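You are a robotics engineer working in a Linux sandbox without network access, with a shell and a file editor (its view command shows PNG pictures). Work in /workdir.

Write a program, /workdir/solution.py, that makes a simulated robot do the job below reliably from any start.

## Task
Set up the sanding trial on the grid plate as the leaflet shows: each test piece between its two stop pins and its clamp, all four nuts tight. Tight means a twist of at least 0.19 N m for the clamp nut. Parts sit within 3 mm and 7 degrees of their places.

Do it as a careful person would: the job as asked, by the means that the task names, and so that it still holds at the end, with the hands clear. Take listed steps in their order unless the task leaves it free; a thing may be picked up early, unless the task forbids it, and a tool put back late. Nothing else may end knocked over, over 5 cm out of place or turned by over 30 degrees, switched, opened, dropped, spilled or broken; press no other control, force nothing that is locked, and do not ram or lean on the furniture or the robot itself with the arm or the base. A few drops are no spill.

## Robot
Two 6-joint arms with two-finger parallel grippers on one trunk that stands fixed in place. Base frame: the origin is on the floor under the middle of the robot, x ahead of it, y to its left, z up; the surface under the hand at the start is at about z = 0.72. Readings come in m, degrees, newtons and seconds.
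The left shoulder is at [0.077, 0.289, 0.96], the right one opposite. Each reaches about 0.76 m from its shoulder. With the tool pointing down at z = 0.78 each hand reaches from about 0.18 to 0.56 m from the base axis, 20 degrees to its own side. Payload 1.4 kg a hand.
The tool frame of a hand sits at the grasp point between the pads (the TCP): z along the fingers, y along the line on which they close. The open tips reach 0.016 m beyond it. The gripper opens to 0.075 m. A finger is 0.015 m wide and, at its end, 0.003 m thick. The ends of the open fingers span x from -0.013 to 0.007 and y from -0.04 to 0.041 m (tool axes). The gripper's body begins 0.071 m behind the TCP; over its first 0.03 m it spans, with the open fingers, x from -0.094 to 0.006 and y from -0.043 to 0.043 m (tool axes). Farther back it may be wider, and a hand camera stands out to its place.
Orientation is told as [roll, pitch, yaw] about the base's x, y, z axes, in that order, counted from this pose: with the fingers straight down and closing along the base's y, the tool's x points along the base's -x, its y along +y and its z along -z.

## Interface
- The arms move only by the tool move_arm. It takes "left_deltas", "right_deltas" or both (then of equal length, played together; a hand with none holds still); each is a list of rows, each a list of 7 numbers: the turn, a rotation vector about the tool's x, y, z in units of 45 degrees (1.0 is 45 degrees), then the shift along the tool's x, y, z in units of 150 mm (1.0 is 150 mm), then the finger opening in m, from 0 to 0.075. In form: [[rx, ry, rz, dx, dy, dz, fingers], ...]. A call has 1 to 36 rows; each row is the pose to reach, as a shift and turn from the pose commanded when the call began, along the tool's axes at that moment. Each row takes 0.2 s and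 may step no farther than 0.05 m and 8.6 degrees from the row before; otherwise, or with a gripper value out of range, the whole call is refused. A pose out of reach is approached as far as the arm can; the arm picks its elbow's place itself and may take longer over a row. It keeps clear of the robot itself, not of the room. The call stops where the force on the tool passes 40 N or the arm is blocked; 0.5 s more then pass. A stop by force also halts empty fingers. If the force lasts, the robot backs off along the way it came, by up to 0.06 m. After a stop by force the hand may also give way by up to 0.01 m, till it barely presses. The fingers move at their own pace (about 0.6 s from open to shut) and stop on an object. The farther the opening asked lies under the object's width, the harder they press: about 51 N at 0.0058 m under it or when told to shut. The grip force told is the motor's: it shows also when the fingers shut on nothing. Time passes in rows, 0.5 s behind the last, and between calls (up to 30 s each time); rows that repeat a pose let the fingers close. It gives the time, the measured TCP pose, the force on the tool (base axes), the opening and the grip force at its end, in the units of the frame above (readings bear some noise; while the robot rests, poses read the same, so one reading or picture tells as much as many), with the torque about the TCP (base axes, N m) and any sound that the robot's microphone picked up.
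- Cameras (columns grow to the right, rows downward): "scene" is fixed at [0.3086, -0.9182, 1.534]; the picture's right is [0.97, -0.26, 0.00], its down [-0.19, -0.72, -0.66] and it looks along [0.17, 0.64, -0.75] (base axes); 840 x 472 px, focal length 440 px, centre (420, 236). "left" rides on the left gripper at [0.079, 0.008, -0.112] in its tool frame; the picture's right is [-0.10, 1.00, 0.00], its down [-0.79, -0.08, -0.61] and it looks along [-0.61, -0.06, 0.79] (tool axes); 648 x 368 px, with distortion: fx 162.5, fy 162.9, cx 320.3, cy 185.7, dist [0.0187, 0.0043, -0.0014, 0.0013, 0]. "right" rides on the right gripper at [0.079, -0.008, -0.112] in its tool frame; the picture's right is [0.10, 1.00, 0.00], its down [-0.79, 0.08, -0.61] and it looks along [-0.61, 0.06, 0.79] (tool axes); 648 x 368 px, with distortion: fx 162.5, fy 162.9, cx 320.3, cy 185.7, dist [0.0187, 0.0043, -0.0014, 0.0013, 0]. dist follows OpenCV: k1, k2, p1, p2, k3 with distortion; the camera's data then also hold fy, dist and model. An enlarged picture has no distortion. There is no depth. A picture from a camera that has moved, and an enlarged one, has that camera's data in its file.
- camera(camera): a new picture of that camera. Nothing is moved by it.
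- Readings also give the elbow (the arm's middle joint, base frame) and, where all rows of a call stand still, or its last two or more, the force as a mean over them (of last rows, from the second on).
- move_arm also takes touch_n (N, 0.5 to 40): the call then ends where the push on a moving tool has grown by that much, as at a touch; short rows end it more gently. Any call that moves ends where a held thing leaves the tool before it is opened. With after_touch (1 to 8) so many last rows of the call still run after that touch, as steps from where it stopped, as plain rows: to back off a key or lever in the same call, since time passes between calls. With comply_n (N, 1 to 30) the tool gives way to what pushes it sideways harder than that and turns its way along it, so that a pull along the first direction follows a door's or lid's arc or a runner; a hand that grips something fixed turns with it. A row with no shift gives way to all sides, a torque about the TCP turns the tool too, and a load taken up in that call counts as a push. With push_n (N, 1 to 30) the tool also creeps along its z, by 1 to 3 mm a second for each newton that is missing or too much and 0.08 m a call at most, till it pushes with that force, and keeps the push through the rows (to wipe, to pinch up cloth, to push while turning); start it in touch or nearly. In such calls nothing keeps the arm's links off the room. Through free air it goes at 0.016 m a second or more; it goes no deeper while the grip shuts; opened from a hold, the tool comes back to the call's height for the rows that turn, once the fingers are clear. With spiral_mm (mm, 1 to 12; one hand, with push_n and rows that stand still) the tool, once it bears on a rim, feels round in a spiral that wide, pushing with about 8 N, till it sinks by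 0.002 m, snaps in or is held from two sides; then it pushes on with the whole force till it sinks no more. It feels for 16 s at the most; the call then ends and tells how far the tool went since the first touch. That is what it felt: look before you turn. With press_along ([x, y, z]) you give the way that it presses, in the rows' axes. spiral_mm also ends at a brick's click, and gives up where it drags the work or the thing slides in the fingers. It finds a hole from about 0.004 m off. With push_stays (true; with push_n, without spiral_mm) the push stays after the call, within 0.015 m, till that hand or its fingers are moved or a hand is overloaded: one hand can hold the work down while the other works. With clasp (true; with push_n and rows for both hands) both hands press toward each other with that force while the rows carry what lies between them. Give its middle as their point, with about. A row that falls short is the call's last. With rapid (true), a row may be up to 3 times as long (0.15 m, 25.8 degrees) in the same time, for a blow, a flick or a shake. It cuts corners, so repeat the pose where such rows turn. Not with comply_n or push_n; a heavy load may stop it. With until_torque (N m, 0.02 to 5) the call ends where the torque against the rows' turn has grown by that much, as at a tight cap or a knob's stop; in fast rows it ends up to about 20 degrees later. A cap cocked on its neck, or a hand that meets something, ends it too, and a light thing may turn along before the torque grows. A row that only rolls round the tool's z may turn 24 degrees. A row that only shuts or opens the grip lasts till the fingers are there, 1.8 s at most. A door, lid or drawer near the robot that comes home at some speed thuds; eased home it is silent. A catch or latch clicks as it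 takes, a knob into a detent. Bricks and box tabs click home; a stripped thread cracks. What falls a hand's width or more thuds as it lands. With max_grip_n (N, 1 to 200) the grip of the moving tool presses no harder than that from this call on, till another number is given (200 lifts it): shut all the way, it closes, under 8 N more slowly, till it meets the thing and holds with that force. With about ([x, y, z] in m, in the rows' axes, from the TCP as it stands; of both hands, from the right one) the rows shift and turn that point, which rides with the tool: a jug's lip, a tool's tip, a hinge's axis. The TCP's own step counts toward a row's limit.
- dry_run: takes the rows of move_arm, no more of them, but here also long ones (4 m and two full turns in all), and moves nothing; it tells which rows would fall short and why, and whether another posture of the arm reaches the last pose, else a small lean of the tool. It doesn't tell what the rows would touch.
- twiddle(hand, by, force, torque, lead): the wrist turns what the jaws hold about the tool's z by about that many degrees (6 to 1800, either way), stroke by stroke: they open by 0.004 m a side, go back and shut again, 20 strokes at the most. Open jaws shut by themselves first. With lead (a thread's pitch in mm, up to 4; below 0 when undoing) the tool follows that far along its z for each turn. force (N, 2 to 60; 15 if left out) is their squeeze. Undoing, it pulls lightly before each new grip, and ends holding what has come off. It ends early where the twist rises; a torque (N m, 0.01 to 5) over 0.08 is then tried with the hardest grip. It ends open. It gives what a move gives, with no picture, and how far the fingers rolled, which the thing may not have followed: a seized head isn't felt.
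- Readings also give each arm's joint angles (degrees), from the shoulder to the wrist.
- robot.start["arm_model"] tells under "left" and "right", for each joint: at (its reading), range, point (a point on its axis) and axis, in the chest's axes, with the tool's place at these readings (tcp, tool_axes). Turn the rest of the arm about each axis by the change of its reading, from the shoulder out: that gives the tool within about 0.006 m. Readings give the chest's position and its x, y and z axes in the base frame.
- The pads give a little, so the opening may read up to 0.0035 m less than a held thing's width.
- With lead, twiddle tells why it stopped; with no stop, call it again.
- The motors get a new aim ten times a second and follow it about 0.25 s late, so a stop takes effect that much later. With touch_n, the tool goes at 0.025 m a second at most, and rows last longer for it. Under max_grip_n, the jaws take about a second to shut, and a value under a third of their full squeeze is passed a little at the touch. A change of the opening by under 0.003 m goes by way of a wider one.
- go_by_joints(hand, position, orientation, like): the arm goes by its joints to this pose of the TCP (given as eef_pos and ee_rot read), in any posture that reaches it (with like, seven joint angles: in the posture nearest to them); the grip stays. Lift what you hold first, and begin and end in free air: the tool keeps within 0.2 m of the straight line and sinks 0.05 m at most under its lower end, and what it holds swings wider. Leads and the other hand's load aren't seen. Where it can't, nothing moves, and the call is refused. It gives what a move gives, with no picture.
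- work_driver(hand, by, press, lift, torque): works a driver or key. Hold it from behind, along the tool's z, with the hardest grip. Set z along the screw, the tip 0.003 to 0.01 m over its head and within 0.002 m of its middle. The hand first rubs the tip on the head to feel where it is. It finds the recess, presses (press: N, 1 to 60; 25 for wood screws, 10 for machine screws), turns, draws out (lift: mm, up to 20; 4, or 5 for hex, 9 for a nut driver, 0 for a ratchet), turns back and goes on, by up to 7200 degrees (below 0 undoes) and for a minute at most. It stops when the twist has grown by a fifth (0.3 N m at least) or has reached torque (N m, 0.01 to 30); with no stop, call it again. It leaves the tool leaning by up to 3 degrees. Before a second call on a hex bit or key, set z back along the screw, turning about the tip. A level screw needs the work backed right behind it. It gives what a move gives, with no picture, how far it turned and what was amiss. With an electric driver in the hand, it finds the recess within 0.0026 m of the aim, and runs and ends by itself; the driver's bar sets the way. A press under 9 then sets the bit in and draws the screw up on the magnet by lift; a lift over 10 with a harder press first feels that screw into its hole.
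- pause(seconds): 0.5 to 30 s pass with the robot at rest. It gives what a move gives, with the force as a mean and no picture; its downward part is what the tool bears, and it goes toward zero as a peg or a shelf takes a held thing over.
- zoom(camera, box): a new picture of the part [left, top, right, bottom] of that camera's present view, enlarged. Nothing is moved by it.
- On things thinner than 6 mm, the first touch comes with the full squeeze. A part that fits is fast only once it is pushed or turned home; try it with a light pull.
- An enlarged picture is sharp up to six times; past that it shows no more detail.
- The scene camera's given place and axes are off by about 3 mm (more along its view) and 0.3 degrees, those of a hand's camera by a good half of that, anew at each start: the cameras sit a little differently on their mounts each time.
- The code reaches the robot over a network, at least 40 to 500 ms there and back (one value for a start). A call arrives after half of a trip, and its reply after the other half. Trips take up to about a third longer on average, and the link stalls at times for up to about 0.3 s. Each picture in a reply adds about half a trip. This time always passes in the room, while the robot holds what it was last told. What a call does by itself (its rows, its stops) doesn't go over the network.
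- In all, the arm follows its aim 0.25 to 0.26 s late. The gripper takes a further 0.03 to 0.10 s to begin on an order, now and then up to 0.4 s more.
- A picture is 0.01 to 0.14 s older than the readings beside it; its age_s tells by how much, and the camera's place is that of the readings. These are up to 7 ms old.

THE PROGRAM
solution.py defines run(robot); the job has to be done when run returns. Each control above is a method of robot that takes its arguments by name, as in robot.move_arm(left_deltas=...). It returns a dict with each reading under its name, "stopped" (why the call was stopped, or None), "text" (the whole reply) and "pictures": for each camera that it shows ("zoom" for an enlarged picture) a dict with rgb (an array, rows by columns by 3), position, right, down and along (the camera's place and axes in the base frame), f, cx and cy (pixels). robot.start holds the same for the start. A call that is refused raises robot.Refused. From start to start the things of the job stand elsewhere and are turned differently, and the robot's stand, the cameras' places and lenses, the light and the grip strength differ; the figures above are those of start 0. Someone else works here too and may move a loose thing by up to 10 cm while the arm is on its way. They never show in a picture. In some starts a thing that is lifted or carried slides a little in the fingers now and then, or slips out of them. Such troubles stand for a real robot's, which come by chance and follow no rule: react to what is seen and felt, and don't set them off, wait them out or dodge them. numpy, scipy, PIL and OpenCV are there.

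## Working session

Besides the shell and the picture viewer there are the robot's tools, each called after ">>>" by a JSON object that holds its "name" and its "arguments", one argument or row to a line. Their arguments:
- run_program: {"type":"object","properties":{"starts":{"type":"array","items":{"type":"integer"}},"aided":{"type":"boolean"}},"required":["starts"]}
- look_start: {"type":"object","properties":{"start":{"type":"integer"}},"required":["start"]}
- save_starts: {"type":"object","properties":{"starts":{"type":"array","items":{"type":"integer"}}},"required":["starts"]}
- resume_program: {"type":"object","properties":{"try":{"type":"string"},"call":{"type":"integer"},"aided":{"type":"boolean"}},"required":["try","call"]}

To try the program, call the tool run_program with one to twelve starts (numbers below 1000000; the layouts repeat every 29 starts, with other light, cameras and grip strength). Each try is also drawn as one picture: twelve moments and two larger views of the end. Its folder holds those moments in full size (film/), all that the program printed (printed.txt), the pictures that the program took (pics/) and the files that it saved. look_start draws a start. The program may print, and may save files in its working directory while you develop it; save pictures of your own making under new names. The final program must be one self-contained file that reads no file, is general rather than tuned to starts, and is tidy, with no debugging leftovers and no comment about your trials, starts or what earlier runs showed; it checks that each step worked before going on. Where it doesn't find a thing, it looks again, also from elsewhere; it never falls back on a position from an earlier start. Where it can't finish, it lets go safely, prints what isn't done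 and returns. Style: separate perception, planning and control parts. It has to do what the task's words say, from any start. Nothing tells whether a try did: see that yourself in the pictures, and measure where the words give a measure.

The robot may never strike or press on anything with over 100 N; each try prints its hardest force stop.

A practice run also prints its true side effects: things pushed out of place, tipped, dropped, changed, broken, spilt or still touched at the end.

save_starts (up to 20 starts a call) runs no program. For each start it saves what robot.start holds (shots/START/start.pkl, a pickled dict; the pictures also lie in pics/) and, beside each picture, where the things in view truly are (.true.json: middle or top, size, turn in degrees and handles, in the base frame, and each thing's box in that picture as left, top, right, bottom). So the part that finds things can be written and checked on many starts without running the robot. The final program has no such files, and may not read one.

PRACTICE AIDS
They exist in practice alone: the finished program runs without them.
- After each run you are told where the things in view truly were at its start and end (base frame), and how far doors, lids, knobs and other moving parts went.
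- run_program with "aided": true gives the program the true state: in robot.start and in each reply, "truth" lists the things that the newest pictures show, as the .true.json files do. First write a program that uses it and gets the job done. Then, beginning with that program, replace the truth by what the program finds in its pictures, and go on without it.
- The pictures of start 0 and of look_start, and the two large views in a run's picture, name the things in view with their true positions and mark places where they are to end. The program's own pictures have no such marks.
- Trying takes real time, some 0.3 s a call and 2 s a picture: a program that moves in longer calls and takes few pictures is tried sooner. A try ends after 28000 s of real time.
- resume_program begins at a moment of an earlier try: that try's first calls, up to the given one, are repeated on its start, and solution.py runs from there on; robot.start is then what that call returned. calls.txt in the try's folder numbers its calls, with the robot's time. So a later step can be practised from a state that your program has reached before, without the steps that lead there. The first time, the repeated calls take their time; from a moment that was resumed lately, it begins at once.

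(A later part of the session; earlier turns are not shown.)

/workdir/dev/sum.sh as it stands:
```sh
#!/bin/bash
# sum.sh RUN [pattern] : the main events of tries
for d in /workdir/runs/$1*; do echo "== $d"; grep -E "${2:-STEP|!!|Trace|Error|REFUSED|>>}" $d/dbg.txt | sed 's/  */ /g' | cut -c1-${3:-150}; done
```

>>> {"name": "run_program", "arguments": {
  "starts": [13,3,12,6,14,5]
}}

```text
start 13: the program ran to its end; ended at 850 s after 805 calls; force stops 0; side effects: none; picture: runs/029_start13/film.png
truly, at the start (base frame, m): beech test piece middle [0.274, 0.11, 0.734], turned -68.0 degrees; stop pin middle [0.457, -0.422, 0.743], turned -117.0 degrees; stop pin middle [0.439, -0.458, 0.743], turned -117.0 degrees; side clamp middle [0.19, -0.423, 0.725], turned -106.0 degrees; primed test piece middle [0.304, 0.258, 0.734], turned -92.0 degrees; stop pin middle [0.422, -0.493, 0.743], turned -117.0 degrees; stop pin middle [0.404, -0.529, 0.743], turned -117.0 degrees; side clamp middle [0.183, -0.527, 0.725], turned -94.0 degrees; brass test piece middle [0.484, 0.03, 0.734], turned -65.0 degrees; stop pin middle [0.493, -0.44, 0.743], turned -117.0 degrees; stop pin middle [0.475, -0.476, 0.743], turned -117.0 degrees; side clamp middle [0.324, -0.392, 0.725], turned -85.0 degrees; lacquered test piece middle [0.498, 0.199, 0.734], turned 160.0 degrees; stop pin middle [0.457, -0.511, 0.743], turned -117.0 degrees; stop pin middle [0.439, -0.547, 0.743], turned -117.0 degrees; side clamp middle [0.26, -0.499, 0.725], turned -76.0 degrees
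truly, at the end (base frame, m): beech test piece middle [0.34, -0.006, 0.75], turned -90.0 degrees; side clamp middle [0.19, -0.423, 0.725], turned -106.0 degrees; primed test piece middle [0.323, -0.102, 0.75], turned -89.0 degrees; stop pin middle [0.38, -0.118, 0.738], turned -75.0 degrees; side clamp middle [0.248, -0.102, 0.741], turned -90.0 degrees; brass test piece middle [0.292, -0.196, 0.75], turned -90.0 degrees; stop pin middle [0.316, -0.182, 0.738], turned -75.0 degrees; stop pin middle [0.316, -0.214, 0.738], turned -75.0 degrees; lacquered test piece middle [0.307, -0.294, 0.75], turned 90.0 degrees; stop pin middle [0.348, -0.278, 0.738], turned -80.0 degrees; stop pin middle [0.348, -0.31, 0.738], turned -75.0 degrees; side clamp middle [0.247, -0.197, 0.741], turned -88.0 degrees; clamp nut middle [0.181, -0.596, 0.728], turned 73.0 degrees; clamp nut middle [0.308, -0.601, 0.728], turned -53.0 degrees; clamp nut middle [0.245, -0.587, 0.728], turned -79.0 degrees; clamp nut middle [0.339, -0.503, 0.728], turned -99.0 degrees
Stopped: the clamp is not where it was seen
Not done: clamp at D
Not done: nut at A
Not done: nut at B
Not done: nut at C
Not done: nut at D

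start 3: the program ran to its end; ended at 2043 s after 1240 calls; force stops 0; side effects: none; picture: runs/029_start3/film.png
truly, at the start (base frame, m): beech test piece middle [0.412, 0.038, 0.734], turned -85.0 degrees; stop pin middle [0.623, -0.484, 0.743], turned -110.0 degrees; stop pin middle [0.609, -0.522, 0.743], turned -110.0 degrees; side clamp middle [0.328, -0.453, 0.725], turned -67.0 degrees; primed test piece middle [0.367, 0.153, 0.734], turned -102.0 degrees; stop pin middle [0.595, -0.559, 0.743], turned -110.0 degrees; stop pin middle [0.581, -0.597, 0.743], turned -110.0 degrees; side clamp middle [0.302, -0.52, 0.725], turned -103.0 degrees; brass test piece middle [0.645, -0.063, 0.734], turned -25.0 degrees; stop pin middle [0.66, -0.498, 0.743], turned -110.0 degrees; stop pin middle [0.646, -0.535, 0.743], turned -110.0 degrees; side clamp middle [0.488, -0.509, 0.725], turned 175.0 degrees; lacquered test piece middle [0.542, 0.137, 0.734], turned 142.0 degrees; stop pin middle [0.632, -0.573, 0.743], turned -110.0 degrees; stop pin middle [0.619, -0.61, 0.743], turned -110.0 degrees; side clamp middle [0.407, -0.513, 0.725], turned -95.0 degrees
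truly, at the end (base frame, m): beech test piece middle [0.489, -0.057, 0.75], turned -91.0 degrees; stop pin middle [0.562, -0.072, 0.738], turned -75.0 degrees; stop pin middle [0.53, -0.136, 0.738], turned -75.0 degrees; side clamp middle [0.398, -0.056, 0.741], turned -91.0 degrees; primed test piece middle [0.473, -0.152, 0.75], turned 89.0 degrees; stop pin middle [0.53, -0.169, 0.738], turned -75.0 degrees; stop pin middle [0.562, -0.041, 0.738], turned -45.0 degrees; side clamp middle [0.398, -0.153, 0.741], turned -91.0 degrees; brass test piece middle [0.442, -0.248, 0.75], turned -90.0 degrees; stop pin middle [0.466, -0.232, 0.738], turned -76.0 degrees; stop pin middle [0.466, -0.264, 0.738], turned -90.0 degrees; side clamp middle [0.398, -0.345, 0.741], turned -91.0 degrees; lacquered test piece middle [0.457, -0.344, 0.75], turned 90.0 degrees; stop pin middle [0.498, -0.328, 0.738], turned -89.0 degrees; stop pin middle [0.498, -0.361, 0.738], turned -75.0 degrees; side clamp middle [0.398, -0.249, 0.741], turned -92.0 degrees

start 12: the program ran to its end; ended at 2268 s after 1928 calls; force stops 0; side effects: none; picture: runs/029_start12/film.png
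truly, at the start (base frame, m): beech test piece middle [0.269, 0.15, 0.734], turned -106.0 degrees; stop pin middle [0.571, -0.215, 0.743], turned -108.0 degrees; stop pin middle [0.559, -0.253, 0.743], turned -108.0 degrees; side clamp middle [0.221, -0.32, 0.725], turned -104.0 degrees; primed test piece middle [0.253, 0.237, 0.734], turned -84.0 degrees; stop pin middle [0.546, -0.291, 0.743], turned -108.0 degrees; stop pin middle [0.534, -0.329, 0.743], turned -108.0 degrees; side clamp middle [0.266, -0.452, 0.725], turned -86.0 degrees; brass test piece middle [0.57, 0.036, 0.734], turned -52.0 degrees; stop pin middle [0.609, -0.227, 0.743], turned -108.0 degrees; stop pin middle [0.597, -0.265, 0.743], turned -108.0 degrees; side clamp middle [0.304, -0.324, 0.725], turned -84.0 degrees; lacquered test piece middle [0.449, 0.142, 0.734], turned -69.0 degrees; stop pin middle [0.584, -0.303, 0.743], turned -108.0 degrees; stop pin middle [0.572, -0.341, 0.743], turned -108.0 degrees; side clamp middle [0.452, -0.347, 0.725], turned -2.0 degrees
truly, at the end (base frame, m): beech test piece middle [0.39, 0.044, 0.75], turned -91.0 degrees; side clamp middle [0.324, 0.14, 0.725], turned 59.0 degrees; primed test piece middle [0.374, -0.055, 0.75], turned -90.0 degrees; side clamp middle [0.298, -0.052, 0.741], turned -89.0 degrees; brass test piece middle [0.342, -0.146, 0.75], turned -91.0 degrees; stop pin middle [0.398, -0.26, 0.738], turned -121.0 degrees; stop pin middle [0.398, -0.229, 0.738], turned -105.0 degrees; side clamp middle [0.297, 0.044, 0.741], turned -91.0 degrees; lacquered test piece middle [0.357, -0.244, 0.75], turned -90.0 degrees; stop pin middle [0.366, -0.164, 0.738], turned -89.0 degrees; side clamp middle [0.227, -0.318, 0.725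], turned -120.0 degrees; clamp nut middle [0.202, -0.512, 0.728], turned -59.0 degrees; clamp nut middle [0.389, -0.383, 0.728], turned -93.0 degrees; clamp nut middle [0.409, -0.429, 0.728], turned -60.0 degrees; clamp nut middle [0.521, -0.542, 0.728], turned 17.0 degrees
Stopped: the clamp does not go into its place
Not done: clamp at C
Not done: clamp at D
Not done: nut at A
Not done: nut at B
Not done: nut at C
Not done: nut at D

start 6: the program ran to its end; ended at 770 s after 673 calls; force stops 0; side effects: none; picture: runs/029_start6/film.png
truly, at the start (base frame, m): beech test piece middle [0.313, 0.003, 0.734], turned -86.0 degrees; stop pin middle [0.563, -0.511, 0.743], turned -109.0 degrees; stop pin middle [0.55, -0.549, 0.743], turned -109.0 degrees; side clamp middle [0.251, -0.414, 0.725], turned -82.0 degrees; primed test piece middle [0.322, 0.133, 0.734], turned -126.0 degrees; stop pin middle [0.538, -0.586, 0.743], turned -109.0 degrees; stop pin middle [0.525, -0.624, 0.743], turned -109.0 degrees; side clamp middle [0.29, -0.545, 0.725], turned -72.0 degrees; brass test piece middle [0.468, 0.02, 0.734], turned -84.0 degrees; stop pin middle [0.601, -0.523, 0.743], turned -109.0 degrees; stop pin middle [0.588, -0.561, 0.743], turned -109.0 degrees; side clamp middle [0.333, -0.478, 0.725], turned -91.0 degrees; lacquered test piece middle [0.533, 0.114, 0.734], turned -71.0 degrees; stop pin middle [0.576, -0.599, 0.743], turned -109.0 degrees; stop pin middle [0.563, -0.637, 0.743], turned -109.0 degrees; side clamp middle [0.363, -0.574, 0.725], turned -104.0 degrees
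truly, at the end (base frame, m): beech test piece middle [0.44, -0.105, 0.75], turned -90.0 degrees; stop pin middle [0.512, -0.09, 0.738], turned -61.0 degrees; stop pin middle [0.512, -0.122, 0.738], turned -60.0 degrees; side clamp middle [0.348, -0.106, 0.741], turned -91.0 degrees; primed test piece middle [0.423, -0.201, 0.75], turned 90.0 degrees; stop pin middle [0.48, -0.186, 0.738], turned -60.0 degrees; stop pin middle [0.416, -0.282, 0.738], turned -75.0 degrees; side clamp middle [0.347, -0.298, 0.741], turned -91.0 degrees; brass test piece middle [0.391, -0.297, 0.75], turned -91.0 degrees; stop pin middle [0.48, -0.218, 0.738], turned -75.0 degrees; stop pin middle [0.416, -0.314, 0.738], turned -89.0 degrees; side clamp middle [0.347, -0.202, 0.741], turned -91.0 degrees; lacquered test piece middle [0.407, -0.396, 0.75], turned -87.0 degrees; stop pin middle [0.448, -0.378, 0.738], turned -92.0 degrees; stop pin middle [0.448, -0.41, 0.738], turned -74.0 degrees; side clamp middle [0.344, -0.416, 0.741], turned -70.0 degrees
Stopped: the clamp lies where no hand can take it
Not done: clamp at D
Not done: nut at A
Not done: nut at B
Not done: nut at C
Not done: nut at D

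start 14: the program ran to its end; ended at 1835 s after 1260 calls; force stops 0; side effects: none; picture: runs/029_start14/film.png
truly, at the start (base frame, m): beech test piece middle [0.271, -0.023, 0.734], turned -88.0 degrees; stop pin middle [0.557, -0.544, 0.743], turned -111.0 degrees; stop pin middle [0.543, -0.581, 0.743], turned -111.0 degrees; side clamp middle [0.234, -0.553, 0.725], turned -86.0 degrees; primed test piece middle [0.281, 0.092, 0.734], turned -96.0 degrees; stop pin middle [0.529, -0.619, 0.743], turned -111.0 degrees; stop pin middle [0.515, -0.656, 0.743], turned -111.0 degrees; side clamp middle [0.217, -0.621, 0.725], turned -150.0 degrees; brass test piece middle [0.551, -0.117, 0.734], turned 93.0 degrees; stop pin middle [0.595, -0.558, 0.743], turned -111.0 degrees; stop pin middle [0.581, -0.595, 0.743], turned -111.0 degrees; side clamp middle [0.317, -0.538, 0.725], turned -119.0 degrees; lacquered test piece middle [0.482, -0.017, 0.734], turned 154.0 degrees; stop pin middle [0.567, -0.633, 0.743], turned -111.0 degrees; stop pin middle [0.553, -0.67, 0.743], turned -111.0 degrees; side clamp middle [0.292, -0.633, 0.725], turned -86.0 degrees
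truly, at the end (base frame, m): beech test piece middle [0.389, -0.155, 0.75], turned -90.0 degrees; stop pin middle [0.462, -0.14, 0.738], turned -60.0 degrees; stop pin middle [0.462, -0.172, 0.738], turned -60.0 degrees; side clamp middle [0.298, -0.156, 0.741], turned -91.0 degrees; primed test piece middle [0.374, -0.251, 0.75], turned -90.0 degrees; stop pin middle [0.43, -0.236, 0.738], turned -60.0 degrees; stop pin middle [0.366, -0.332, 0.738], turned -121.0 degrees; side clamp middle [0.298, -0.348, 0.741], turned -91.0 degrees; brass test piece middle [0.342, -0.348, 0.75], turned 90.0 degrees; stop pin middle [0.43, -0.268, 0.738], turned -91.0 degrees; stop pin middle [0.366, -0.364, 0.738], turned -45.0 degrees; side clamp middle [0.298, -0.252, 0.741], turned -91.0 degrees; lacquered test piece middle [0.357, -0.443, 0.75], turned 91.0 degrees; stop pin middle [0.398, -0.428, 0.738], turned -90.0 degrees; stop pin middle [0.398, -0.46, 0.738], turned -75.0 degrees; side clamp middle [0.297, -0.445, 0.741], turned -91.0 degrees

start 5: the program ran to its end; ended at 2106 s after 1243 calls; force stops 0; side effects: none; picture: runs/029_start5/film.png
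truly, at the start (base frame, m): beech test piece middle [0.387, 0.082, 0.734], turned -81.0 degrees; stop pin middle [0.551, -0.391, 0.743], turned -74.0 degrees; stop pin middle [0.562, -0.429, 0.743], turned -74.0 degrees; side clamp middle [0.303, -0.345, 0.725], turned -81.0 degrees; primed test piece middle [0.39, 0.228, 0.734], turned -180.0 degrees; stop pin middle [0.573, -0.467, 0.743], turned -74.0 degrees; stop pin middle [0.584, -0.506, 0.743], turned -74.0 degrees; side clamp middle [0.311, -0.427, 0.725], turned -123.0 degrees; brass test piece middle [0.629, 0.15, 0.734], turned 123.0 degrees; stop pin middle [0.59, -0.38, 0.743], turned -74.0 degrees; stop pin middle [0.6, -0.418, 0.743], turned -74.0 degrees; side clamp middle [0.416, -0.432, 0.725], turned -89.0 degrees; lacquered test piece middle [0.528, 0.227, 0.734], turned -66.0 degrees; stop pin middle [0.611, -0.457, 0.743], turned -74.0 degrees; stop pin middle [0.622, -0.495, 0.743], turned -74.0 degrees; side clamp middle [0.349, -0.504, 0.725], turned -66.0 degrees
truly, at the end (base frame, m): beech test piece middle [0.488, -0.006, 0.75], turned -90.0 degrees; stop pin middle [0.562, 0.01, 0.738], turned -18.0 degrees; stop pin middle [0.562, -0.022, 0.738], turned -15.0 degrees; side clamp middle [0.397, -0.006, 0.741], turned -91.0 degrees; primed test piece middle [0.473, -0.103, 0.75], turned 89.0 degrees; stop pin middle [0.466, -0.183, 0.738], turned -45.0 degrees; stop pin middle [0.466, -0.215, 0.738], turned -15.0 degrees; side clamp middle [0.398, -0.103, 0.741], turned -91.0 degrees; brass test piece middle [0.441, -0.199, 0.75], turned 89.0 degrees; stop pin middle [0.53, -0.119, 0.738], turned -14.0 degrees; side clamp middle [0.397, -0.199, 0.741], turned -92.0 degrees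; lacquered test piece middle [0.456, -0.294, 0.75], turned -91.0 degrees; stop pin middle [0.498, -0.278, 0.738], turned -91.0 degrees; stop pin middle [0.498, -0.31, 0.738], turned -61.0 degrees; side clamp middle [0.397, -0.294, 0.741], turned -92.0 degrees; clamp nut middle [0.388, -0.006, 0.754], turned 94.0 degrees
```

```bash
cd /workdir; dev/sum.sh 029 '!!|Trace|Error|REFUSED|>>' 170 | grep -v "torque grew" | head -90
```

```text
== /workdir/runs/029_start12
#650 753s !! the clamp does not go into its place
#759 893s >> move_arm ['stopped in row 6 (right hand): the held thing left the tool; the commanded pose is now the measured one']
#760 894s !! the clamp slipped out of the fingers
#919 1089s !! the clamp does not go into its place
#1044 1229s !! the clamp does not go into its place
#1152 1352s !! the clamp does not go into its place
#1252 1452s !! the clamp does not go into its place
#1263 1465s >> dry_run ["right hand would fall short: row 3 (row 3: the arm would meet the robot's body; short by 0.005 m and 0.0 degrees; no clear posture reaches the la
#1264 1465s >> dry_run ["right hand would fall short: row 5 (row 5: the arm would meet the robot's body; short by 0.022 m and 0.0 degrees; no clear posture reaches the la
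#1266 1470s >> dry_run ["left hand would fall short: row 30 (row 30: the arm would meet the robot's body; short by 0.016 m and 0.0 degrees; no clear posture reaches the l
#1358 1589s !! the clamp does not go into its place
#1445 1680s !! the clamp does not go into its place
#1555 1815s !! the clamp does not go into its place
#1674 1955s !! the clamp does not go into its place
#1807 2116s !! the clamp does not go into its place
#1917 2252s !! the clamp does not go into its place
== /workdir/runs/029_start13
#593 603s !! the clamp is not where it was seen
#660 676s !! the clamp is not where it was seen
#695 713s !! the clamp is not where it was seen
#707 728s !! the clamp is not where it was seen
#719 742s !! the clamp is not where it was seen
#731 757s !! the clamp is not where it was seen
#743 772s !! the clamp is not where it was seen
#755 787s !! the clamp is not where it was seen
#767 802s !! the clamp is not where it was seen
#779 817s !! the clamp is not where it was seen
#791 832s !! the clamp is not where it was seen
#803 846s !! the clamp is not where it was seen
== /workdir/runs/029_start14
#539 594s >> move_arm ['stopped in row 9 (right hand): the held thing left the tool; the commanded pose is now the measured one']
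#540 595s !! the clamp slipped out of the fingers
#684 749s !! the clamp does not go into its place
#698 765s !! the clamp is not where it was seen
== /workdir/runs/029_start3
#358 484s !! the beech test piece does not sit well
== /workdir/runs/029_start5
#235 337s !! the stop pin was missed by the fingers
#454 617s !! the brass test piece does not sit well
#568 775s !! the lacquered test piece does not sit well
#699 952s >> move_arm ['stopped in row 3 (right hand): the held thing left the tool; the commanded pose is now the measured one']
#700 953s !! the clamp slipped out of the fingers
== /workdir/runs/029_start6
#652 739s >> move_arm ['stopped in row 2 (right hand): the held thing left the tool; the commanded pose is now the measured one']
#653 740s !! the clamp slipped out of the fingers
#656 743s !! the clamp lies where no hand can take it
#658 747s !! the clamp lies where no hand can take it
#660 750s !! the clamp lies where no hand can take it
#662 752s !! the clamp lies where no hand can take it
#664 755s !! the clamp lies where no hand can take it
#666 758s !! the clamp lies where no hand can take it
#668 761s !! the clamp lies where no hand can take it
#670 763s !! the clamp lies where no hand can take it
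#672 766s !! the clamp lies where no hand can take it
```

```bash
cd /workdir && seg(){ awk -v a=$2 -v b=$3 '{n=substr($1,2)+0} n>=a && n<=b' runs/$1/dbg.txt | grep -vE "${4:-move miss|plate |knows}" | sed 's/  */ /g' | cut -c1-150; }; declare -f seg > dev/seg.sh; echo 'seg "$@"' >> dev/seg.sh; chmod +x dev/seg.sh; seg 029_start14 520 545; echo; seg 029_start5 680 702; echo; seg 029_start6 622 656; echo; seg 029_start12 735 762
```

```text
#520 571s sink -3 [ 0.78 0.43 0.52 0.13 -0.38 0.5 ] [0.4 0.1 3.2]
#525 576s measured clamp [ 0.76 0.23 -0.48 0.13 -0.16 -0.78] 0.95
#525 576s STEP clamp C
#525 576s leg right final cost 0.3 tilts [0, 0] yaws -60 0 width 31
#530 580s spot [-0.46 0.43 1.02 -0.02 -0.23 -0.34] 0.76 z -15.0
#532 583s spot [-0.57 -1.43 -1.05 -0.06 -0.16 -0.22] 0.82 z -16.1
#533 585s settle [-0.16 1.39 -0.92 0.1 -0.07 -0.54] [-0.5 3.3 2. ]
#534 586s settle [-0.29 0.89 -0.75 -0.01 0.06 0.25] [-0.2 1.3 0.8]
#535 586s spot [ 1.5 -0.26 -0.33 0.21 0.05 0.11] 0.71 z -16.4
#536 587s closed 0.0301 [ 0.3 -0.8 0.8]
#537 587s hold [ 0.25 0.43 -1.17 -1.69 1.41 -1.29] 0.81
#538 591s lifted 0.0301 [ 2. -4.6 -2.2]
#539 594s >> move_arm ['stopped in row 9 (right hand): the held thing left the tool; the commanded pose is now the measured one']
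#540 595s !! the clamp slipped out of the fingers
#540 595s STEP clamp C
#544 600s leg right final cost 0.3 tilts [0, 0] yaws -45 0 width 31

#680 923s line up 7 [ 0.05 0.91 -8.15 0.2 -0.56 -0.01] [-4.5 -1. 4.3]
#682 925s line up 3 [ 0.19 0.67 -7.59 0.1 -0.35 -0.07] [-0.4 -0.5 6.9]
#683 929s sink 12 [-2.95 0.25 17.09 0.04 0.92 0.02] [ 0.4 -0.8 8.2]
#685 931s hold [-0. -0.51 -1.41 -0.09 -1.58 1.3 ] 0.17
#685 931s hold2 [ -3.55 -0.3 3.64 -0.17 -10.41 1.18] 0.77
#687 933s line up 7 [ 4.3 0.43 -5.05 0.48 -0.72 0. ] [-3.1 -0.4 -0.4]
#689 935s line up 3 [ 0.51 0.16 -1.87 0.02 -0.09 -0.04] [-5.1 -1.1 1.1]
#690 938s sink 12 [-0.35 -0.39 12.39 0.17 0.19 -0.04] [0.9 0.9 0.3]
#691 941s sink -3 [-0.52 -0.26 8.91 0.17 0.3 -0.08] [-1. 0.7 5.4]
#692 943s sink -7 [-0.68 -0.28 8.64 0.18 0.4 -0.02] [-2.7 -1.6 6.9]
#694 945s hold [ 0.17 0.08 -2.51 -0.79 -5.43 0.51] 0.79
#696 947s line up 7 [ -1.54 -0.57 -10.82 -0.17 0.46 -0.18] [-4. -0.8 1.8]
#698 949s line up 3 [ -1.06 -0.74 -10.4 -0.22 0.1 -0.09] [-8.7 -1.5 4.1]
#699 952s >> move_arm ['stopped in row 3 (right hand): the held thing left the tool; the commanded pose is now the measured one']
#700 953s !! the clamp slipped out of the fingers
#700 953s STEP clamp C

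#623 708s line up 3 [ 1.14 -0.07 -3.78 -0.16 -0.04 -0.12] [-1.5 1.5 1.9]
#625 710s line up 0 [ 3.99 -0.93 -1.08 -0.13 -1.24 0.12] [-1.8 -0.4 4. ]
#627 711s line up -0.7 [ 3.83 -0.74 -1.59 -0.16 -0.85 -0.09] [-2.5 0.5 1.5]
#629 713s line up 7 [-1.51 0.49 -0.99 0.11 0.34 -0.1 ] [-0.9 0.3 -1.6]
#631 714s line up 3 [-1.94 0.54 -0.87 -0.04 0.54 0.05] [-1.5 -0.1 -1.4]
#633 716s line up 0 [-1.47 -0.23 1.26 0.01 0.42 0.15] [-1. -0.5 0.3]
#635 717s line up -0.7 [-0.5 -0.24 3.97 -0.06 0.28 0.13] [ 3.7 -1.1 -1. ]
#636 719s sink 12 [ 0.89 -0.99 16.11 0.05 -0.1 -0.08] [ 3.3 -1.3 1.1]
#638 721s hold [-1.11 0.11 0.98 0.28 -2.19 0.32] 0.86
#640 722s line up 7 [-1.54 -0.3 -6.3 -0.03 0.48 -0.09] [-2.7 -0.1 -0.7]
#642 724s line up 3 [ 0.19 -0.73 -2.42 -0.03 -0.22 0.15] [-1.2 1.1 0.2]
#643 727s sink 12 [ 1.11 -0.15 15.86 -0.07 0.19 -0.12] [-8.8 3. 3. ]
#644 730s sink -3 [ 1.31 -0.11 14.69 0.01 0.48 -0.13] [-2.1 1.3 7.2]
#645 733s sink -7 [ 1.26 -0.28 14.63 0.25 1.16 0.02] [0.8 0.6 9.7]
#647 734s hold [-0.45 -0.01 0.37 -0.03 -1.46 0.13] 0.82
#649 736s line up 7 [ 2.36 -1.03 -6.81 -0.24 -0.34 0.01] [ 1.8 -0.1 -1.2]
#651 737s line up 3 [-1.59 -0.12 -3.01 -0.13 0.24 -0.04] [-3. -0.2 1.2]
#652 739s >> move_arm ['stopped in row 2 (right hand): the held thing left the tool; the commanded pose is now the measured one']
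#653 740s !! the clamp slipped out of the fingers
#653 740s STEP clamp D
#656 743s !! the clamp lies where no hand can take it
#656 743s STEP clamp D

#735 863s line up -0.7 [-0.37 -1.22 -3.19 -0.26 0.13 0.06] [4.1 0.4 7.1]
#737 864s line up 7 [ 0.59 -0.04 -3.61 -0.03 -0.05 0.03] [1.1 1. 0.6]
#739 866s line up 3 [ 0.57 0.02 -3.28 -0.04 0.02 0.06] [1.2 1.6 2.9]
#740 869s sink 12 [-0.89 1.4 22.93 0.25 0.24 -0.07] [-0.4 -0.1 8.1]
#742 870s hold [-0.68 -0.39 -0.89 0.4 -9.03 0.42] 0.8
#744 872s line up 7 [-1. 0.12 -6.56 0.09 0.36 -0.17] [-7.5 -3.3 1.9]
#746 873s line up 3 [-0.54 -0.03 -5.66 -0.02 0.11 0.11] [-1.5 -0.7 1.3]
#747 876s sink 12 [-2.72 -0.22 15.61 0.17 0.38 -0.18] [ 0.2 -0.2 3.2]
#748 879s sink -3 [-3.02 1.52 12.71 0.49 0.75 -0.44] [-0.4 -1.6 6.9]
#749 882s sink -7 [-3.16 1.66 9.34 0.62 1.14 -0.59] [-1.4 -3.2 8.9]
#751 884s hold [-2.56 0.14 2.53 -0.06 -4.14 0.02] 0.88
#753 886s line up 7 [ 1.71 -0.17 -5.89 0.17 -0.09 -0.17] [-3. -2.2 0.2]
#755 887s line up 3 [-0.31 -0.93 -4.14 -0.06 -0.2 0.14] [0.6 0.5 0. ]
#757 888s line up 0 [-0.06 -0.65 -3.75 0.01 -0.29 0.07] [-5.2 -3.9 5.1]
#758 891s sink 12 [-1.61 -0.73 14.8 0.07 0.97 -0.25] [-1.2 -1.6 2.6]
#759 893s >> move_arm ['stopped in row 6 (right hand): the held thing left the tool; the commanded pose is now the measured one']
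#760 894s !! the clamp slipped out of the fingers
#760 894s STEP clamp B
```

```bash
cd /workdir && dev/seg.sh 029_start6 596 636 knows; echo; dev/seg.sh 029_start12 548 585 knows
```

```text
#596 684s hold [ 0.47 -0.42 -1.3 0.44 -12.29 0.94] 0.78
#597 686s move miss [ 2.05 -0.49 1.4 -0.12 -0.47 0.01] way 4 [-2.2 0.4 -0.4]
#598 686s plate [-0.33 0.21 0.01 0.04 0.08 0. ] sd [0.21 0.19 0.27] 0.79 3
#598 686s line up 7 [-2.53 0.78 -8.18 0.16 0.53 -0. ] [-2.2 0.4 -0.4]
#599 687s move miss [ 2.78 -0.85 3.82 -0.26 -0.64 0.03] way 6 [ 2.5 -1.3 3.8]
#600 687s plate [ 0.26 -0.21 -0.06 -0.03 -0.07 -0.02] sd [0.2 0.17 0.25] 0.77 3
#600 687s line up 3 [-2.62 0.78 -6.61 0.22 0.56 -0.04] [ 2.5 -1.3 3.8]
#601 689s move miss [ 1.97 -1.04 5.86 -0.13 -0.38 -0.01] way 7 [-0.5 0.6 6.2]
#602 689s plate [-0.09 -0.08 -0.16 -0.03 0.02 0.01] sd [0.18 0.16 0.24] 0.78 3
#602 689s line up 0 [-2.22 0.6 -5.85 0.09 0.39 -0.05] [-0.5 0.6 6.2]
#603 691s move miss [-1.35 -0.73 3.77 -0. 0.3 -0.12] way 7 [0. 0.3 7.9]
#604 691s plate [ 0.65 -0.27 0.02 -0.05 -0.15 -0.03] sd [0.2 0.17 0.24] 0.74 2
#604 691s line up -0.7 [ 2.03 0.04 -3.17 -0.05 -0.45 0.01] [0. 0.3 7.9]
#605 692s move miss [-3.77 1.34 -9.31 -0.25 0.94 0.23] way 5 [ 0.6 -1.2 0.5]
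#606 692s plate [-0.12 0.61 0.16 0.08 0.04 0.03] sd [0.21 0.17 0.25] 0.68 3
#606 692s line up 7 [ 3.89 0.21 2.2 0.35 -0.87 -0.07] [ 0.6 -1.2 0.5]
#607 694s move miss [-3.88 -0.22 -4.83 0.14 0.78 0.16] way 7 [ 0.2 -0.2 -2.2]
#608 694s plate [ 0.12 0.54 0.06 0.08 -0.02 0. ] sd [0.21 0.18 0.24] 0.64 2
#608 694s line up 3 [ 3.82 0.06 1.66 -0.07 -0.77 -0.27] [ 0.2 -0.2 -2.2]
#609 695s move miss [-3.43 0.23 -0.06 0.07 0.59 0.23] way 4 [ 0. 0.1 -2.7]
#610 695s plate [ 0.28 0.37 0.19 0.06 -0.05 0.01] sd [0.2 0.16 0.24] 0.69 3
#610 695s line up 0 [ 3.81 0.15 0.09 -0.01 -0.62 -0.2 ] [ 0. 0.1 -2.7]
#611 697s move miss [-3.41 -0.04 0.18 0.02 0.63 0.03] way 4 [-5.1 -0.1 -0.2]
#612 697s plate [ 0.23 0.21 0.15 0.07 -0.06 -0.01] sd [0.19 0.16 0.23] 0.73 3
#612 697s line up -0.7 [ 3.71 0.14 0.5 0.05 -0.68 -0.08] [-5.1 -0.1 -0.2]
#613 698s move miss [ 5.44 -0.97 2.53 -0.33 -1.04 -0.08] way 8 [ 0.4 -0.4 -0.6]
#614 698s plate [-0.12 -0.11 0.05 -0.01 0.02 -0.01] sd [0.19 0.17 0.24] 0.72 3
#614 698s line up 7 [-5.84 1.12 -9.01 0.33 1.04 0.1 ] [ 0.4 -0.4 -0.6]
#615 700s move miss [ 1.12 -0.8 3.12 -0.03 -0.29 -0.14] way 9 [-0.7 0.3 4. ]
#616 700s plate [ 0.04 -0.31 -0.11 -0.03 -0.02 -0.02] sd [0.19 0.17 0.24] 0.82 3
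#616 700s line up 3 [-1.32 -0.16 -6.08 -0.01 0.26 -0. ] [-0.7 0.3 4. ]
#617 703s move miss [ 0.3 0.77 14.64 0.11 0.05 0.08] way 17 [-2.3 0.8 11.3]
#617 703s sink 12 [ 0.69 1. 26.56 0.12 -0.18 0. ] [-2.3 0.8 11.3]
#618 704s move miss [-1.31 0.46 -2.53 0.11 0.19 -0.13] way 5 [ 3.5 0.2 -0.5]
#619 704s hold [-0.22 -0.39 -3.21 0.24 -3.64 1.62] 0.33
#619 704s hold2 [ -3.24 -0.04 0.83 -0.77 -19.96 1.13] 0.86
#620 706s move miss [ 5.98 1.6 5.09 0.15 -1.08 -0. ] way 2 [-3.1 0.5 3.9]
#621 706s plate [ 0.23 -0.29 -0.13 -0.09 -0.05 0.03] sd [0.21 0.2 0.3 ] 0.83 4
#621 706s line up 7 [ -6.04 -1.96 -11.77 -0.21 1. 0.05] [-3.1 0.5 3.9]
#622 708s move miss [-1.23 -0.14 1.06 0.2 0.05 0.12] way 12 [-1.5 1.5 1.9]
#623 708s plate [-0.08 -0.13 0.3 0.04 0. -0.04] sd [0.22 0.21 0.3 ] 0.92 2
#623 708s line up 3 [ 1.14 -0.07 -3.78 -0.16 -0.04 -0.12] [-1.5 1.5 1.9]
#624 710s move miss [-3.38 0.8 0.62 0.08 1.14 -0.14] way 4 [-1.8 -0.4 4. ]
#625 710s plate [ 0.3 -0.36 -0.12 -0.06 -0.11 -0.05] sd [0.2 0.19 0.29] 0.92 3
#625 710s line up 0 [ 3.99 -0.93 -1.08 -0.13 -1.24 0.12] [-1.8 -0.4 4. ]
#626 711s move miss [-3.54 0.91 2.29 0.19 0.82 0.1 ] way 4 [-2.5 0.5 1.5]
#627 711s plate [ 0.06 0.05 0.27 0.03 -0.03 -0.02] sd [0.2 0.18 0.28] 0.84 2
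#627 711s line up -0.7 [ 3.83 -0.74 -1.59 -0.16 -0.85 -0.09] [-2.5 0.5 1.5]
#628 713s move miss [ 1.51 -0.56 -5.57 -0.1 -0.37 0.05] way 7 [-0.9 0.3 -1.6]
#629 713s plate [ 0.09 0.03 0.25 0.02 -0.02 -0.03] sd [0.2 0.18 0.27] 0.86 3
#629 713s line up 7 [-1.51 0.49 -0.99 0.11 0.34 -0.1 ] [-0.9 0.3 -1.6]
#630 714s move miss [ 1.83 -0.65 -1.72 0.06 -0.55 -0.07] way 2 [-1.5 -0.1 -1.4]
#631 714s plate [0.05 0.16 0.19 0.02 0. 0. ] sd [0.19 0.18 0.26] 0.79 3
#631 714s line up 3 [-1.94 0.54 -0.87 -0.04 0.54 0.05] [-1.5 -0.1 -1.4]
#632 716s move miss [ 1.77 0.88 -1.13 -0.04 -0.47 -0.02] way 2 [-1. -0.5 0.3]
#633 716s plate [ 0.12 0.01 -0.03 -0.03 -0.03 0.01] sd [0.18 0.17 0.25] 0.89 4
#633 716s line up 0 [-1.47 -0.23 1.26 0.01 0.42 0.15] [-1. -0.5 0.3]
#634 717s move miss [ 0.15 -0.17 -3.07 0.07 -0.24 -0.21] way 2 [ 3.7 -1.1 -1. ]
#635 717s plate [-0.1 0.12 0.16 0.01 0.03 0.02] sd [0.17 0.16 0.24] 0.84 3
#635 717s line up -0.7 [-0.5 -0.24 3.97 -0.06 0.28 0.13] [ 3.7 -1.1 -1. ]
#636 719s move miss [ 0.41 0.08 4.12 -0. 0.18 0.11] way 7 [ 3.3 -1.3 1.1]
#636 719s sink 12 [ 0.89 -0.99 16.11 0.05 -0.1 -0.08] [ 3.3 -1.3 1.1]

#548 639s move miss [ 0.04 0.03 -0.91 -0.16 0.12 -0.07] way 25 [ 0.1 -1.3 -1.7]
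#549 639s hold [-1.51 -0.14 1.02 -0.65 -3.38 0.96] 0.98
#550 640s move miss [-1.21 0.2 -0.2 -0.16 -0.12 0.29] way 2 [ 4.9 3.5 -1.9]
#551 640s plate [-0.15 0.14 0.04 0.04 0.01 0.04] sd [0.24 0.21 0.34] 0.97 11
#551 640s line up 7 [ 0.97 0.06 -6.75 0.2 0.13 -0.24] [ 4.9 3.5 -1.9]
#552 642s move miss [ 0.06 0.42 -1.43 0.09 0.05 0.31] way 4 [-3.9 -2.2 -0.6]
#553 642s plate [-0.04 -0.07 -0.03 -0. 0.03 0. ] sd [0.2 0.18 0.3 ] 1.0 12
#553 642s line up 3 [-0.13 -0.48 -1.59 -0.09 -0.02 -0.32] [-3.9 -2.2 -0.6]
#554 645s move miss [-0.03 -1.27 -0.21 0.25 -0.22 -0.05] way 13 [0.6 0.8 0.2]
#554 645s sink 12 [-0.46 -0.14 11.81 0.34 -0.2 0.29] [0.6 0.8 0.2]
#555 647s move miss [-0.49 -0.21 10.32 0.01 0.1 -0.02] way 15 [-2.6 -2.9 3.5]
#555 647s sink -3 [-0.95 -0.26 7.32 0.35 -0.1 0.26] [-2.6 -2.9 3.5]
#556 650s move miss [-0.29 0.01 13.83 0.18 -0.01 -0.01] way 14 [-5.5 -6.1 6.9]
#556 650s sink -7 [-1.27 -0.03 6.81 0.53 -0.11 0.24] [-5.5 -6.1 6.9]
#557 652s move miss [ 0.81 0.51 1.67 0. 0.01 -0.06] way 25 [-0.2 -0.5 -1.5]
#558 652s hold [-0.74 0.05 0.9 -0.09 -0.3 0.82] 0.94
#559 654s move miss [-0.63 -0.27 1.11 -0.05 -0. -0.18] way 3 [-3.2 -2.9 0.7]
#560 654s plate [-0.04 -0.15 0.07 -0.01 0.01 0.06] sd [0.26 0.22 0.34] 1.0 10
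#560 654s line up 7 [ 0.62 0.11 -8.05 0.03 0.01 0.24] [-3.2 -2.9 0.7]
#561 655s move miss [-0.28 -0.89 -1.44 0.05 -0.12 0.13] way 5 [ 0.8 1. -0.5]
#562 655s plate [ 0.15 -0. 0.09 0.02 -0.03 0.03] sd [0.22 0.2 0.3 ] 0.98 11
#562 655s line up 3 [ 0.39 0.92 -1.49 -0.02 0.08 -0.1 ] [ 0.8 1. -0.5]
#563 657s move miss [ 0. -0.43 -0.28 0.06 0.12 0.01] way 2 [-3.8 -2.2 0.2]
#564 657s plate [-0.22 0.1 -0.21 0.03 0.08 -0.02] sd [0.21 0.19 0.29] 0.98 11
#564 657s line up 0 [-0.1 0.44 0.07 -0.01 -0.04 -0.04] [-3.8 -2.2 0.2]
#565 659s move miss [ 0.04 0.47 -1.22 0.09 -0. -0.05] way 11 [-7.1 -5.3 0.3]
#565 659s sink 12 [ 0.35 -1. 10.78 0.11 0.04 -0.03] [-7.1 -5.3 0.3]
#566 661s move miss [-0.11 -0.18 9.36 0.02 0.2 -0.11] way 14 [4.1 3.7 4.8]
#566 661s sink -3 [-0.15 -0.87 6.37 0.14 0.24 -0.1 ] [4.1 3.7 4.8]
#567 664s move miss [-0.61 0.83 13.26 -0.06 0.31 0.03] way 13 [-3.3 -4.2 6. ]
#567 664s sink -7 [-0.5 -0.21 6.25 0.08 0.55 -0.15] [-3.3 -4.2 6. ]
#568 666s move miss [ 0.31 0.32 -0.31 0.26 -0.11 0. ] way 26 [ 3.1 2.2 -1.6]
#569 666s hold [-0.65 0.15 0.84 0.1 0.13 0.27] 0.97
#570 667s move miss [ 0.05 -0.63 -0.27 -0.11 -0.02 -0.04] way 2 [ 2.9 1.3 -0.4]
#571 667s plate [ 0.22 -0.11 0.17 0.01 -0.03 -0. ] sd [0.23 0.19 0.32] 1.0 12
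#571 667s line up 7 [ 0.15 0.54 -6.58 0.1 -0.01 0.03] [ 2.9 1.3 -0.4]
#572 669s move miss [-0.01 1.16 -0.2 0.15 -0.21 0.03] way 4 [-0.9 -0.9 0.1]
#573 669s plate [-0.21 0.16 -0.07 0.03 0.03 0.01] sd [0.2 0.17 0.29] 0.98 12
#573 669s line up 3 [-0.34 -1.05 -2.84 -0.13 0.24 -0.03] [-0.9 -0.9 0.1]
#574 670s move miss [ 0.63 -0.67 -1.13 -0.13 -0.12 -0.01] way 3 [-0.7 0.6 -0.3]
#575 670s plate [ 0.37 -0.25 0.17 -0.02 -0.05 -0.01] sd [0.2 0.17 0.27] 1.0 13
#575 670s line up 0 [ 0.34 0.1 1.29 0.11 0.07 -0.1 ] [-0.7 0.6 -0.3]
#576 673s move miss [-0.51 -1.43 -1.9 -0.15 0.21 -0.12] way 10 [-9.4 -8.2 1.9]
#576 673s sink 12 [-0.39 -0.52 10.14 -0.26 0.13 0.01] [-9.4 -8.2 1.9]
#577 675s move miss [-0.16 -0.19 8.01 0.18 -0.12 -0.01] way 13 [0.7 1. 3.3]
#577 675s sink -3 [-0.53 -0.55 4.96 -0.09 0.01 -0. ] [0.7 1. 3.3]
#578 677s move miss [-1.18 0.94 11.72 -0.07 0.1 0.13] way 12 [-11.1 -11.4 7.1]
#578 677s sink -7 [-0.74 -0.21 4.67 -0.16 0.12 -0.05] [-11.1 -11.4 7.1]
#579 680s move miss [ 1.38 0.54 0.4 -0. -0.1 -0.06] way 27 [ 0.1 -0.5 -1.5]
#580 680s hold [-0.32 -0. 0.46 -0.01 0. -0. ] 0.92
#581 681s move miss [-1. -0.78 -0.14 -0.06 0.11 0.24] way 3 [-3.6 -3.3 -0.3]
#582 681s plate [-0.33 0.1 0.11 0. 0.04 0.04] sd [0.25 0.21 0.33] 0.97 11
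#582 681s line up 7 [ 0.32 1.16 -6.76 0.07 -0.06 -0.12] [-3.6 -3.3 -0.3]
#583 682s move miss [-1.18 0.91 -3.03 -0.21 0.28 -0.36] way 4 [-4.9 -5.1 1.4]
#584 682s plate [ 0.13 -0.04 -0.14 0.03 0.01 -0.01] sd [0.21 0.19 0.3 ] 0.97 12
#584 682s line up 3 [ 1.47 -0.81 -0.11 0.22 -0.27 0.33] [-4.9 -5.1 1.4]
#585 684s move miss [-0.53 -0.37 1.91 0.26 -0.16 0.26] way 3 [ 5.6 6. -1. ]
```

```bash
cd /workdir && grep -h "measured.*piece" runs/029_*/dbg.txt | sed 's/  */ /g' | cut -c1-100; dev/seg.sh 029_start6 566 596 'knows|plate'; echo;  dev/seg.sh 029_start5 660 680 'knows|plate'
```

```text
#334 406s measured beech test piece [-0.34 -0.06 -0.1 0. -0.05 -0.26] 0.88
#444 514s measured primed test piece [-0.78 0.04 -0.08 -0.02 0.05 0.05] 0.77
#484 564s measured brass test piece [-0.53 -0.32 -0.35 0.03 -0. 0.25] 0.84
#512 595s measured lacquered test piece [ 0.02 0.34 -0.4 -0. -0.1 -0.03] 0.87
#436 456s measured beech test piece [ 0.16 0.13 -0.05 0. -0.04 -0.2 ] 0.87
#494 505s measured primed test piece [-1.12 0.84 -0.03 -0.03 0.05 0.07] 0.85
#530 538s measured brass test piece [ 0.44 1.45 -0.17 -0.06 -0.09 0.07] 0.84
#584 588s measured lacquered test piece [-0.37 -0.57 -0.46 0.04 -0.02 -0.1 ] 0.93
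#342 388s measured beech test piece [-0.7 0.74 0.07 -0. -0.03 -0.24] 0.98
#386 429s measured primed test piece [ 0.48 0.87 -0.04 -0.01 0.02 0.14] 0.74
#417 461s measured brass test piece [-1.07 0.25 -0.42 -0. 0.01 0.07] 0.75
#457 501s measured lacquered test piece [ 0.14 0.2 -0.14 -0.01 -0.07 0.55] 0.94
#358 484s measured beech test piece [-2.14 -0.81 0.05 0. 0.02 0.27] 0.91
#401 530s measured beech test piece [-0.66 -0.53 0.12 0.01 0.03 0.01] 1.0
#448 591s measured primed test piece [-0.88 0.12 -0.15 0. -0. -0.25] 0.82
#512 667s measured brass test piece [ 1.47 0.84 -0.31 -0. -0.01 -0.33] 0.95
#566 732s measured lacquered test piece [-1.05 0.47 -0.36 -0. -0.03 0.02] 0.62
#352 484s measured beech test piece [-1.56 0.21 0.01 0.01 0.06 0.15] 0.99
#383 527s measured primed test piece [-1.36 -0.53 -0.21 0.01 -0.01 0.1 ] 0.97
#454 617s measured brass test piece [-2.9 -1.89 -0.52 -0.21 0.01 -2.1 ] 0.82
#483 658s measured brass test piece [-1.22 -0.75 -0.34 0.03 -0.01 0.11] 0.86
#568 775s measured lacquered test piece [-2.47 -0.46 -0.31 0.01 -0.06 -0.06] 0.83
#598 810s measured lacquered test piece [-1.45 -0.05 -0.12 -0. -0. -0.24] 0.82
#349 409s measured beech test piece [ 0.53 1.28 -0.03 -0. 0.03 -0.11] 0.94
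#386 451s measured primed test piece [ 0.06 1.24 -0.11 -0.01 0.06 -0.06] 0.83
#416 482s measured brass test piece [ 0.32 0.2 -0.44 0.01 0.01 -0.11] 0.78
#447 519s measured lacquered test piece [-0.98 -0.88 -0.41 0.02 -0.12 -0.27] 0.8
#566 653s move miss [ 0.06 0. 9.9 0.1 -0.02 0.11] way 10 [-1.5 -0.5 18. ]
#566 653s sink -7 [-2.37 0.33 2.92 0.14 0.93 0.46] [-1.5 -0.5 18. ]
#569 657s move miss [ -2.54 0.57 -15.35 0.1 0.43 -0.07] way 41 [-0.2 -0.8 -1.4]
#571 657s measured clamp [-0.12 0.21 -0.82 -0.04 -0.01 -1.07] 0.88
#571 657s STEP clamp D
#572 659s move miss [-0.37 -0.03 0.05 0. 0.12 -0.01] way 15 [-1.4 0.2 -1.4]
#572 659s leg right final cost 0.0 tilts [0, 0] yaws -14 0 width 31
#575 663s move miss [-2.08 0.53 0.74 -0.18 0.14 -0.01] way 290 [-5.2 4.6 0.4]
#577 663s spot [-0.56 -0. 0.92 0.08 -0.16 -0.17] 0.82 z -15.1
#578 665s move miss [-0.03 0.05 -0.47 0.21 -0.17 0.02] way 41 [-1.5 1.4 1.9]
#579 665s spot [ 3.05 0.91 -2.26 0.14 0.17 0.03] 0.84 z -17.3
#580 667s move miss [-0.42 -0.61 -0.1 0.22 -0.04 -0.13] way 16 [-2.1 1.9 0.1]
#580 667s settle [ 0.38 0.56 0.08 -0.22 0.04 0.14] [-2.1 1.9 0.1]
#581 667s spot [-1.23 -1.17 0.04 0.09 0.23 -0.09] 0.85 z -17.2
#582 669s closed 0.0315 [-5.4 4.3 1.8]
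#583 669s hold [ 1.39 0.13 -1.03 -1.32 1.23 -1.24] 0.82
#584 673s move miss [ 2.22 0.89 1.67 -0.27 -0.31 0.1 ] way 58 [-0.4 -0.2 -2. ]
#584 673s lifted 0.0315 [-0.4 -0.2 -2. ]
#585 675s move miss [-2.36 -0.4 -2.02 0.27 0.1 -0.21] way 185 [ 2.9 -0.4 -0.4]
#587 675s hold [ 0.1 0.06 -0.25 -0.16 0.1 0.04] 0.85
#588 677s move miss [ 0.08 -0.98 0.77 0.07 0.01 -0.04] way 9 [-0.6 -0.5 0.8]
#589 677s line up 7 [-0.24 0.82 -7.88 -0.09 0.03 0.05] [-0.6 -0.5 0.8]
#590 678s move miss [ 0.87 0.04 1.38 0.08 -0.03 -0.04] way 5 [ 1.2 -1.5 1.7]
#591 678s line up 3 [-0.77 -0.17 -4.4 -0.1 0. 0.05] [ 1.2 -1.5 1.7]
#592 680s move miss [ 0.79 0.03 3.89 0.09 -0.02 -0.03] way 4 [0.3 0.4 4.5]
#593 680s line up 0 [-0.83 -0.21 -3.97 -0.11 0.03 0.03] [0.3 0.4 4.5]
#594 683s move miss [-1.79 0.52 9.96 -0.11 0.58 -0.06] way 15 [-2.5 0. 10.7]
#594 683s sink 12 [-1.41 0.25 22.14 0. 0.57 -0.15] [-2.5 0. 10.7]
#595 684s move miss [-1.91 0.76 -4.27 -0.2 0.81 -0.01] way 10 [-1.4 0.6 -3.1]
#596 684s hold [ 0.47 -0.42 -1.3 0.44 -12.29 0.94] 0.78

#660 898s move miss [-0.44 0.36 0.16 -0.11 -0.21 -0.35] way 2 [-5.6 2.6 0.7]
#660 898s settle [ 0.37 -0.66 -0.14 0.12 0.21 0.3 ] [-5.6 2.6 0.7]
#661 898s spot [-0.76 -0.46 0.24 0.03 0.23 -0.04] 0.84 z -17.2
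#662 900s closed 0.0312 [-2.3 0.6 -0.3]
#663 900s hold [ 0.7 0.46 -0.53 -1.27 1.08 -0.88] 0.78
#664 904s move miss [ 2.52 -0.67 1.78 -0.11 -0.48 -0.35] way 57 [-1.6 0.6 -3.9]
#664 904s lifted 0.0312 [-1.6 0.6 -3.9]
#665 907s move miss [-3.96 1.12 -1.41 0.03 0.16 0.43] way 243 [ 2.2 0.1 -1.5]
#667 907s hold [ 0.76 0.15 -2.57 -1.47 -1.31 -0.6 ] 0.7
#668 910s move miss [ 1.63 0.35 1.64 0.12 -0.49 0.15] way 13 [-2. -0.4 0.8]
#669 910s line up 7 [-2.04 -0.7 -8.77 -0.19 0.53 -0.17] [-2. -0.4 0.8]
#670 912s move miss [ 2.3 0.44 4.85 0.2 -0.35 -0.12] way 6 [-1.3 0. 2.3]
#671 912s line up 3 [-1.9 -0.82 -7.84 -0.15 0.29 0.02] [-1.3 0. 2.3]
#672 914s move miss [ 1.72 1.1 6.74 0.05 -0.31 0.06] way 8 [0. 0. 6.5]
#673 914s line up 0 [-2.02 -0.71 -7. -0.09 0.33 0.02] [0. 0. 6.5]
#674 916s move miss [ 0.64 -0.18 4.83 0.18 -0.45 -0.02] way 8 [0.6 0.4 8.7]
#675 916s line up -0.7 [-0.75 -0.32 -4.33 -0.22 0.47 -0.02] [0.6 0.4 8.7]
#676 919s move miss [-0.75 0.31 12.38 -0. 0.21 0.07] way 15 [-2.4 -0.7 16.2]
#676 919s sink 12 [-0.07 0.37 24.67 0.22 -0.27 0.05] [-2.4 -0.7 16.2]
#677 921s move miss [-0.34 -0.27 -5.4 0.09 0.01 -0.09] way 8 [-1.5 0.1 3.7]
#678 921s hold [ 0.43 -0.68 -0.04 1.04 -10.24 1.21] 0.74
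#679 923s move miss [-0.27 -0.62 0.27 -0.21 0.64 0.07] way 4 [-4.5 -1. 4.3]
#680 923s line up 7 [ 0.05 0.91 -8.15 0.2 -0.56 -0.01] [-4.5 -1. 4.3]
```

```bash
cd /workdir && dev/seg.sh 029_start13 683 707 'plate|miss'; dev/seg.sh 029_start14 544 600 'plate|miss|line up'
```

```text
#683 702s sink -3 [-0.02 0.41 0.33 0.12 -0.18 0.52] [ 0.1 -0.3 3.1]
#688 707s measured clamp [ 0.19 0.2 -1.43 -0.05 0.08 1.64] 0.81
#688 707s STEP clamp D
#688 707s leg right final cost 7.0 tilts [-20, -20] yaws -16 0 width 31
#693 711s spot [-0.02 -0.28 -0.09 0.01 0.01 0.59] 0.59 z -16.1
#695 713s spot [-0.11 0.15 0.18 0. -0. -0.12] 0.34 z -15.9
#695 713s !! the clamp is not where it was seen
#695 713s STEP clamp D
#700 721s knows pin rack [ 457.1 -474.98 724.05 1.5 0.6 154.9 ] 1.0
#700 721s knows nut [ 345.01 -494.78 723.68 -0.2 1.2 1.4 ] 0.91
#700 721s knows nut [ 316.3 -592.82 724.55 -0.2 1.2 1.4 ] 0.91
#700 721s knows nut [ 190.16 -591.52 727.12 -0.2 1.2 1.4 ] 1.0
#700 721s knows nut [ 253.52 -581.33 725.8 -0.2 1.2 1.4 ] 0.86
#700 721s knows clamp [ 192.6 -417.58 723.76 -0.3 1.1 -15.1 ] 0.95
#700 721s leg right final cost 7.0 tilts [-20, -20] yaws -17 0 width 31
#705 726s spot [ 0.06 -0.31 -0.07 0. 0.01 0.3 ] 0.57 z -16.1
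#707 728s spot [-0.06 -0.17 -0.03 -0.01 0. -0.09] 0.33 z -16.1
#707 728s !! the clamp is not where it was seen
#707 728s STEP clamp D
#544 600s knows clamp [ -74.04 -333.9 -10.98 0. 0. 4.5 ] 0.68
#544 600s knows clamp [ -76.58 -225.92 -10.98 -0. -0. -44.8 ] 0.7
#544 600s leg right final cost 0.3 tilts [0, 0] yaws -45 0 width 31
#549 605s spot [-0.27 -0.05 0.64 0.01 -0.18 -0.18] 0.82 z -15.4
#551 607s spot [ 1.15 -0.91 -1.51 0.03 -0.15 0.03] 0.7 z -16.9
#552 609s settle [ 1.48 -1.37 0.42 -0.39 0.02 0.3 ] [-1.9 4.2 2.7]
#553 610s settle [-1.18 0.24 0.63 0.16 0.3 -0.06] [-0.5 0.4 0.9]
#554 610s spot [-0.01 -0.24 0.5 0.2 0.17 0.05] 0.73 z -16.4
#555 612s closed 0.031 [-0.7 2.1 2.8]
#556 612s hold [ 0.61 0.41 -0.68 -1.98 1.28 -1.64] 0.81
#557 616s lifted 0.031 [-0.3 0.2 -1.6]
#560 618s hold [ 0.08 -0.04 -0.16 0.2 -0.02 0.24] 0.82
#573 630s sink 12 [-2.61 -0.09 17.2 0.05 0.79 0.33] [-0.6 -0.3 5.9]
#575 632s hold [ 0.63 -0.58 -1.68 0.67 -11.39 1.4 ] 0.74
#598 652s sink 12 [ 1.31 -0.52 26.95 -0.21 -0.04 0.18] [-1.5 0.4 19.9]
#600 654s hold [-0.9 0.18 -0.2 -2.38 -5.17 -1.49] 0.69
```

```bash
cd /workdir && python3 dev/show.py 029_start6 577 579 583 587 596 619 && cp pics/show.png pics/a.png && python3 dev/show.py 029_start13 693 695
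```

```text
(no output)
```

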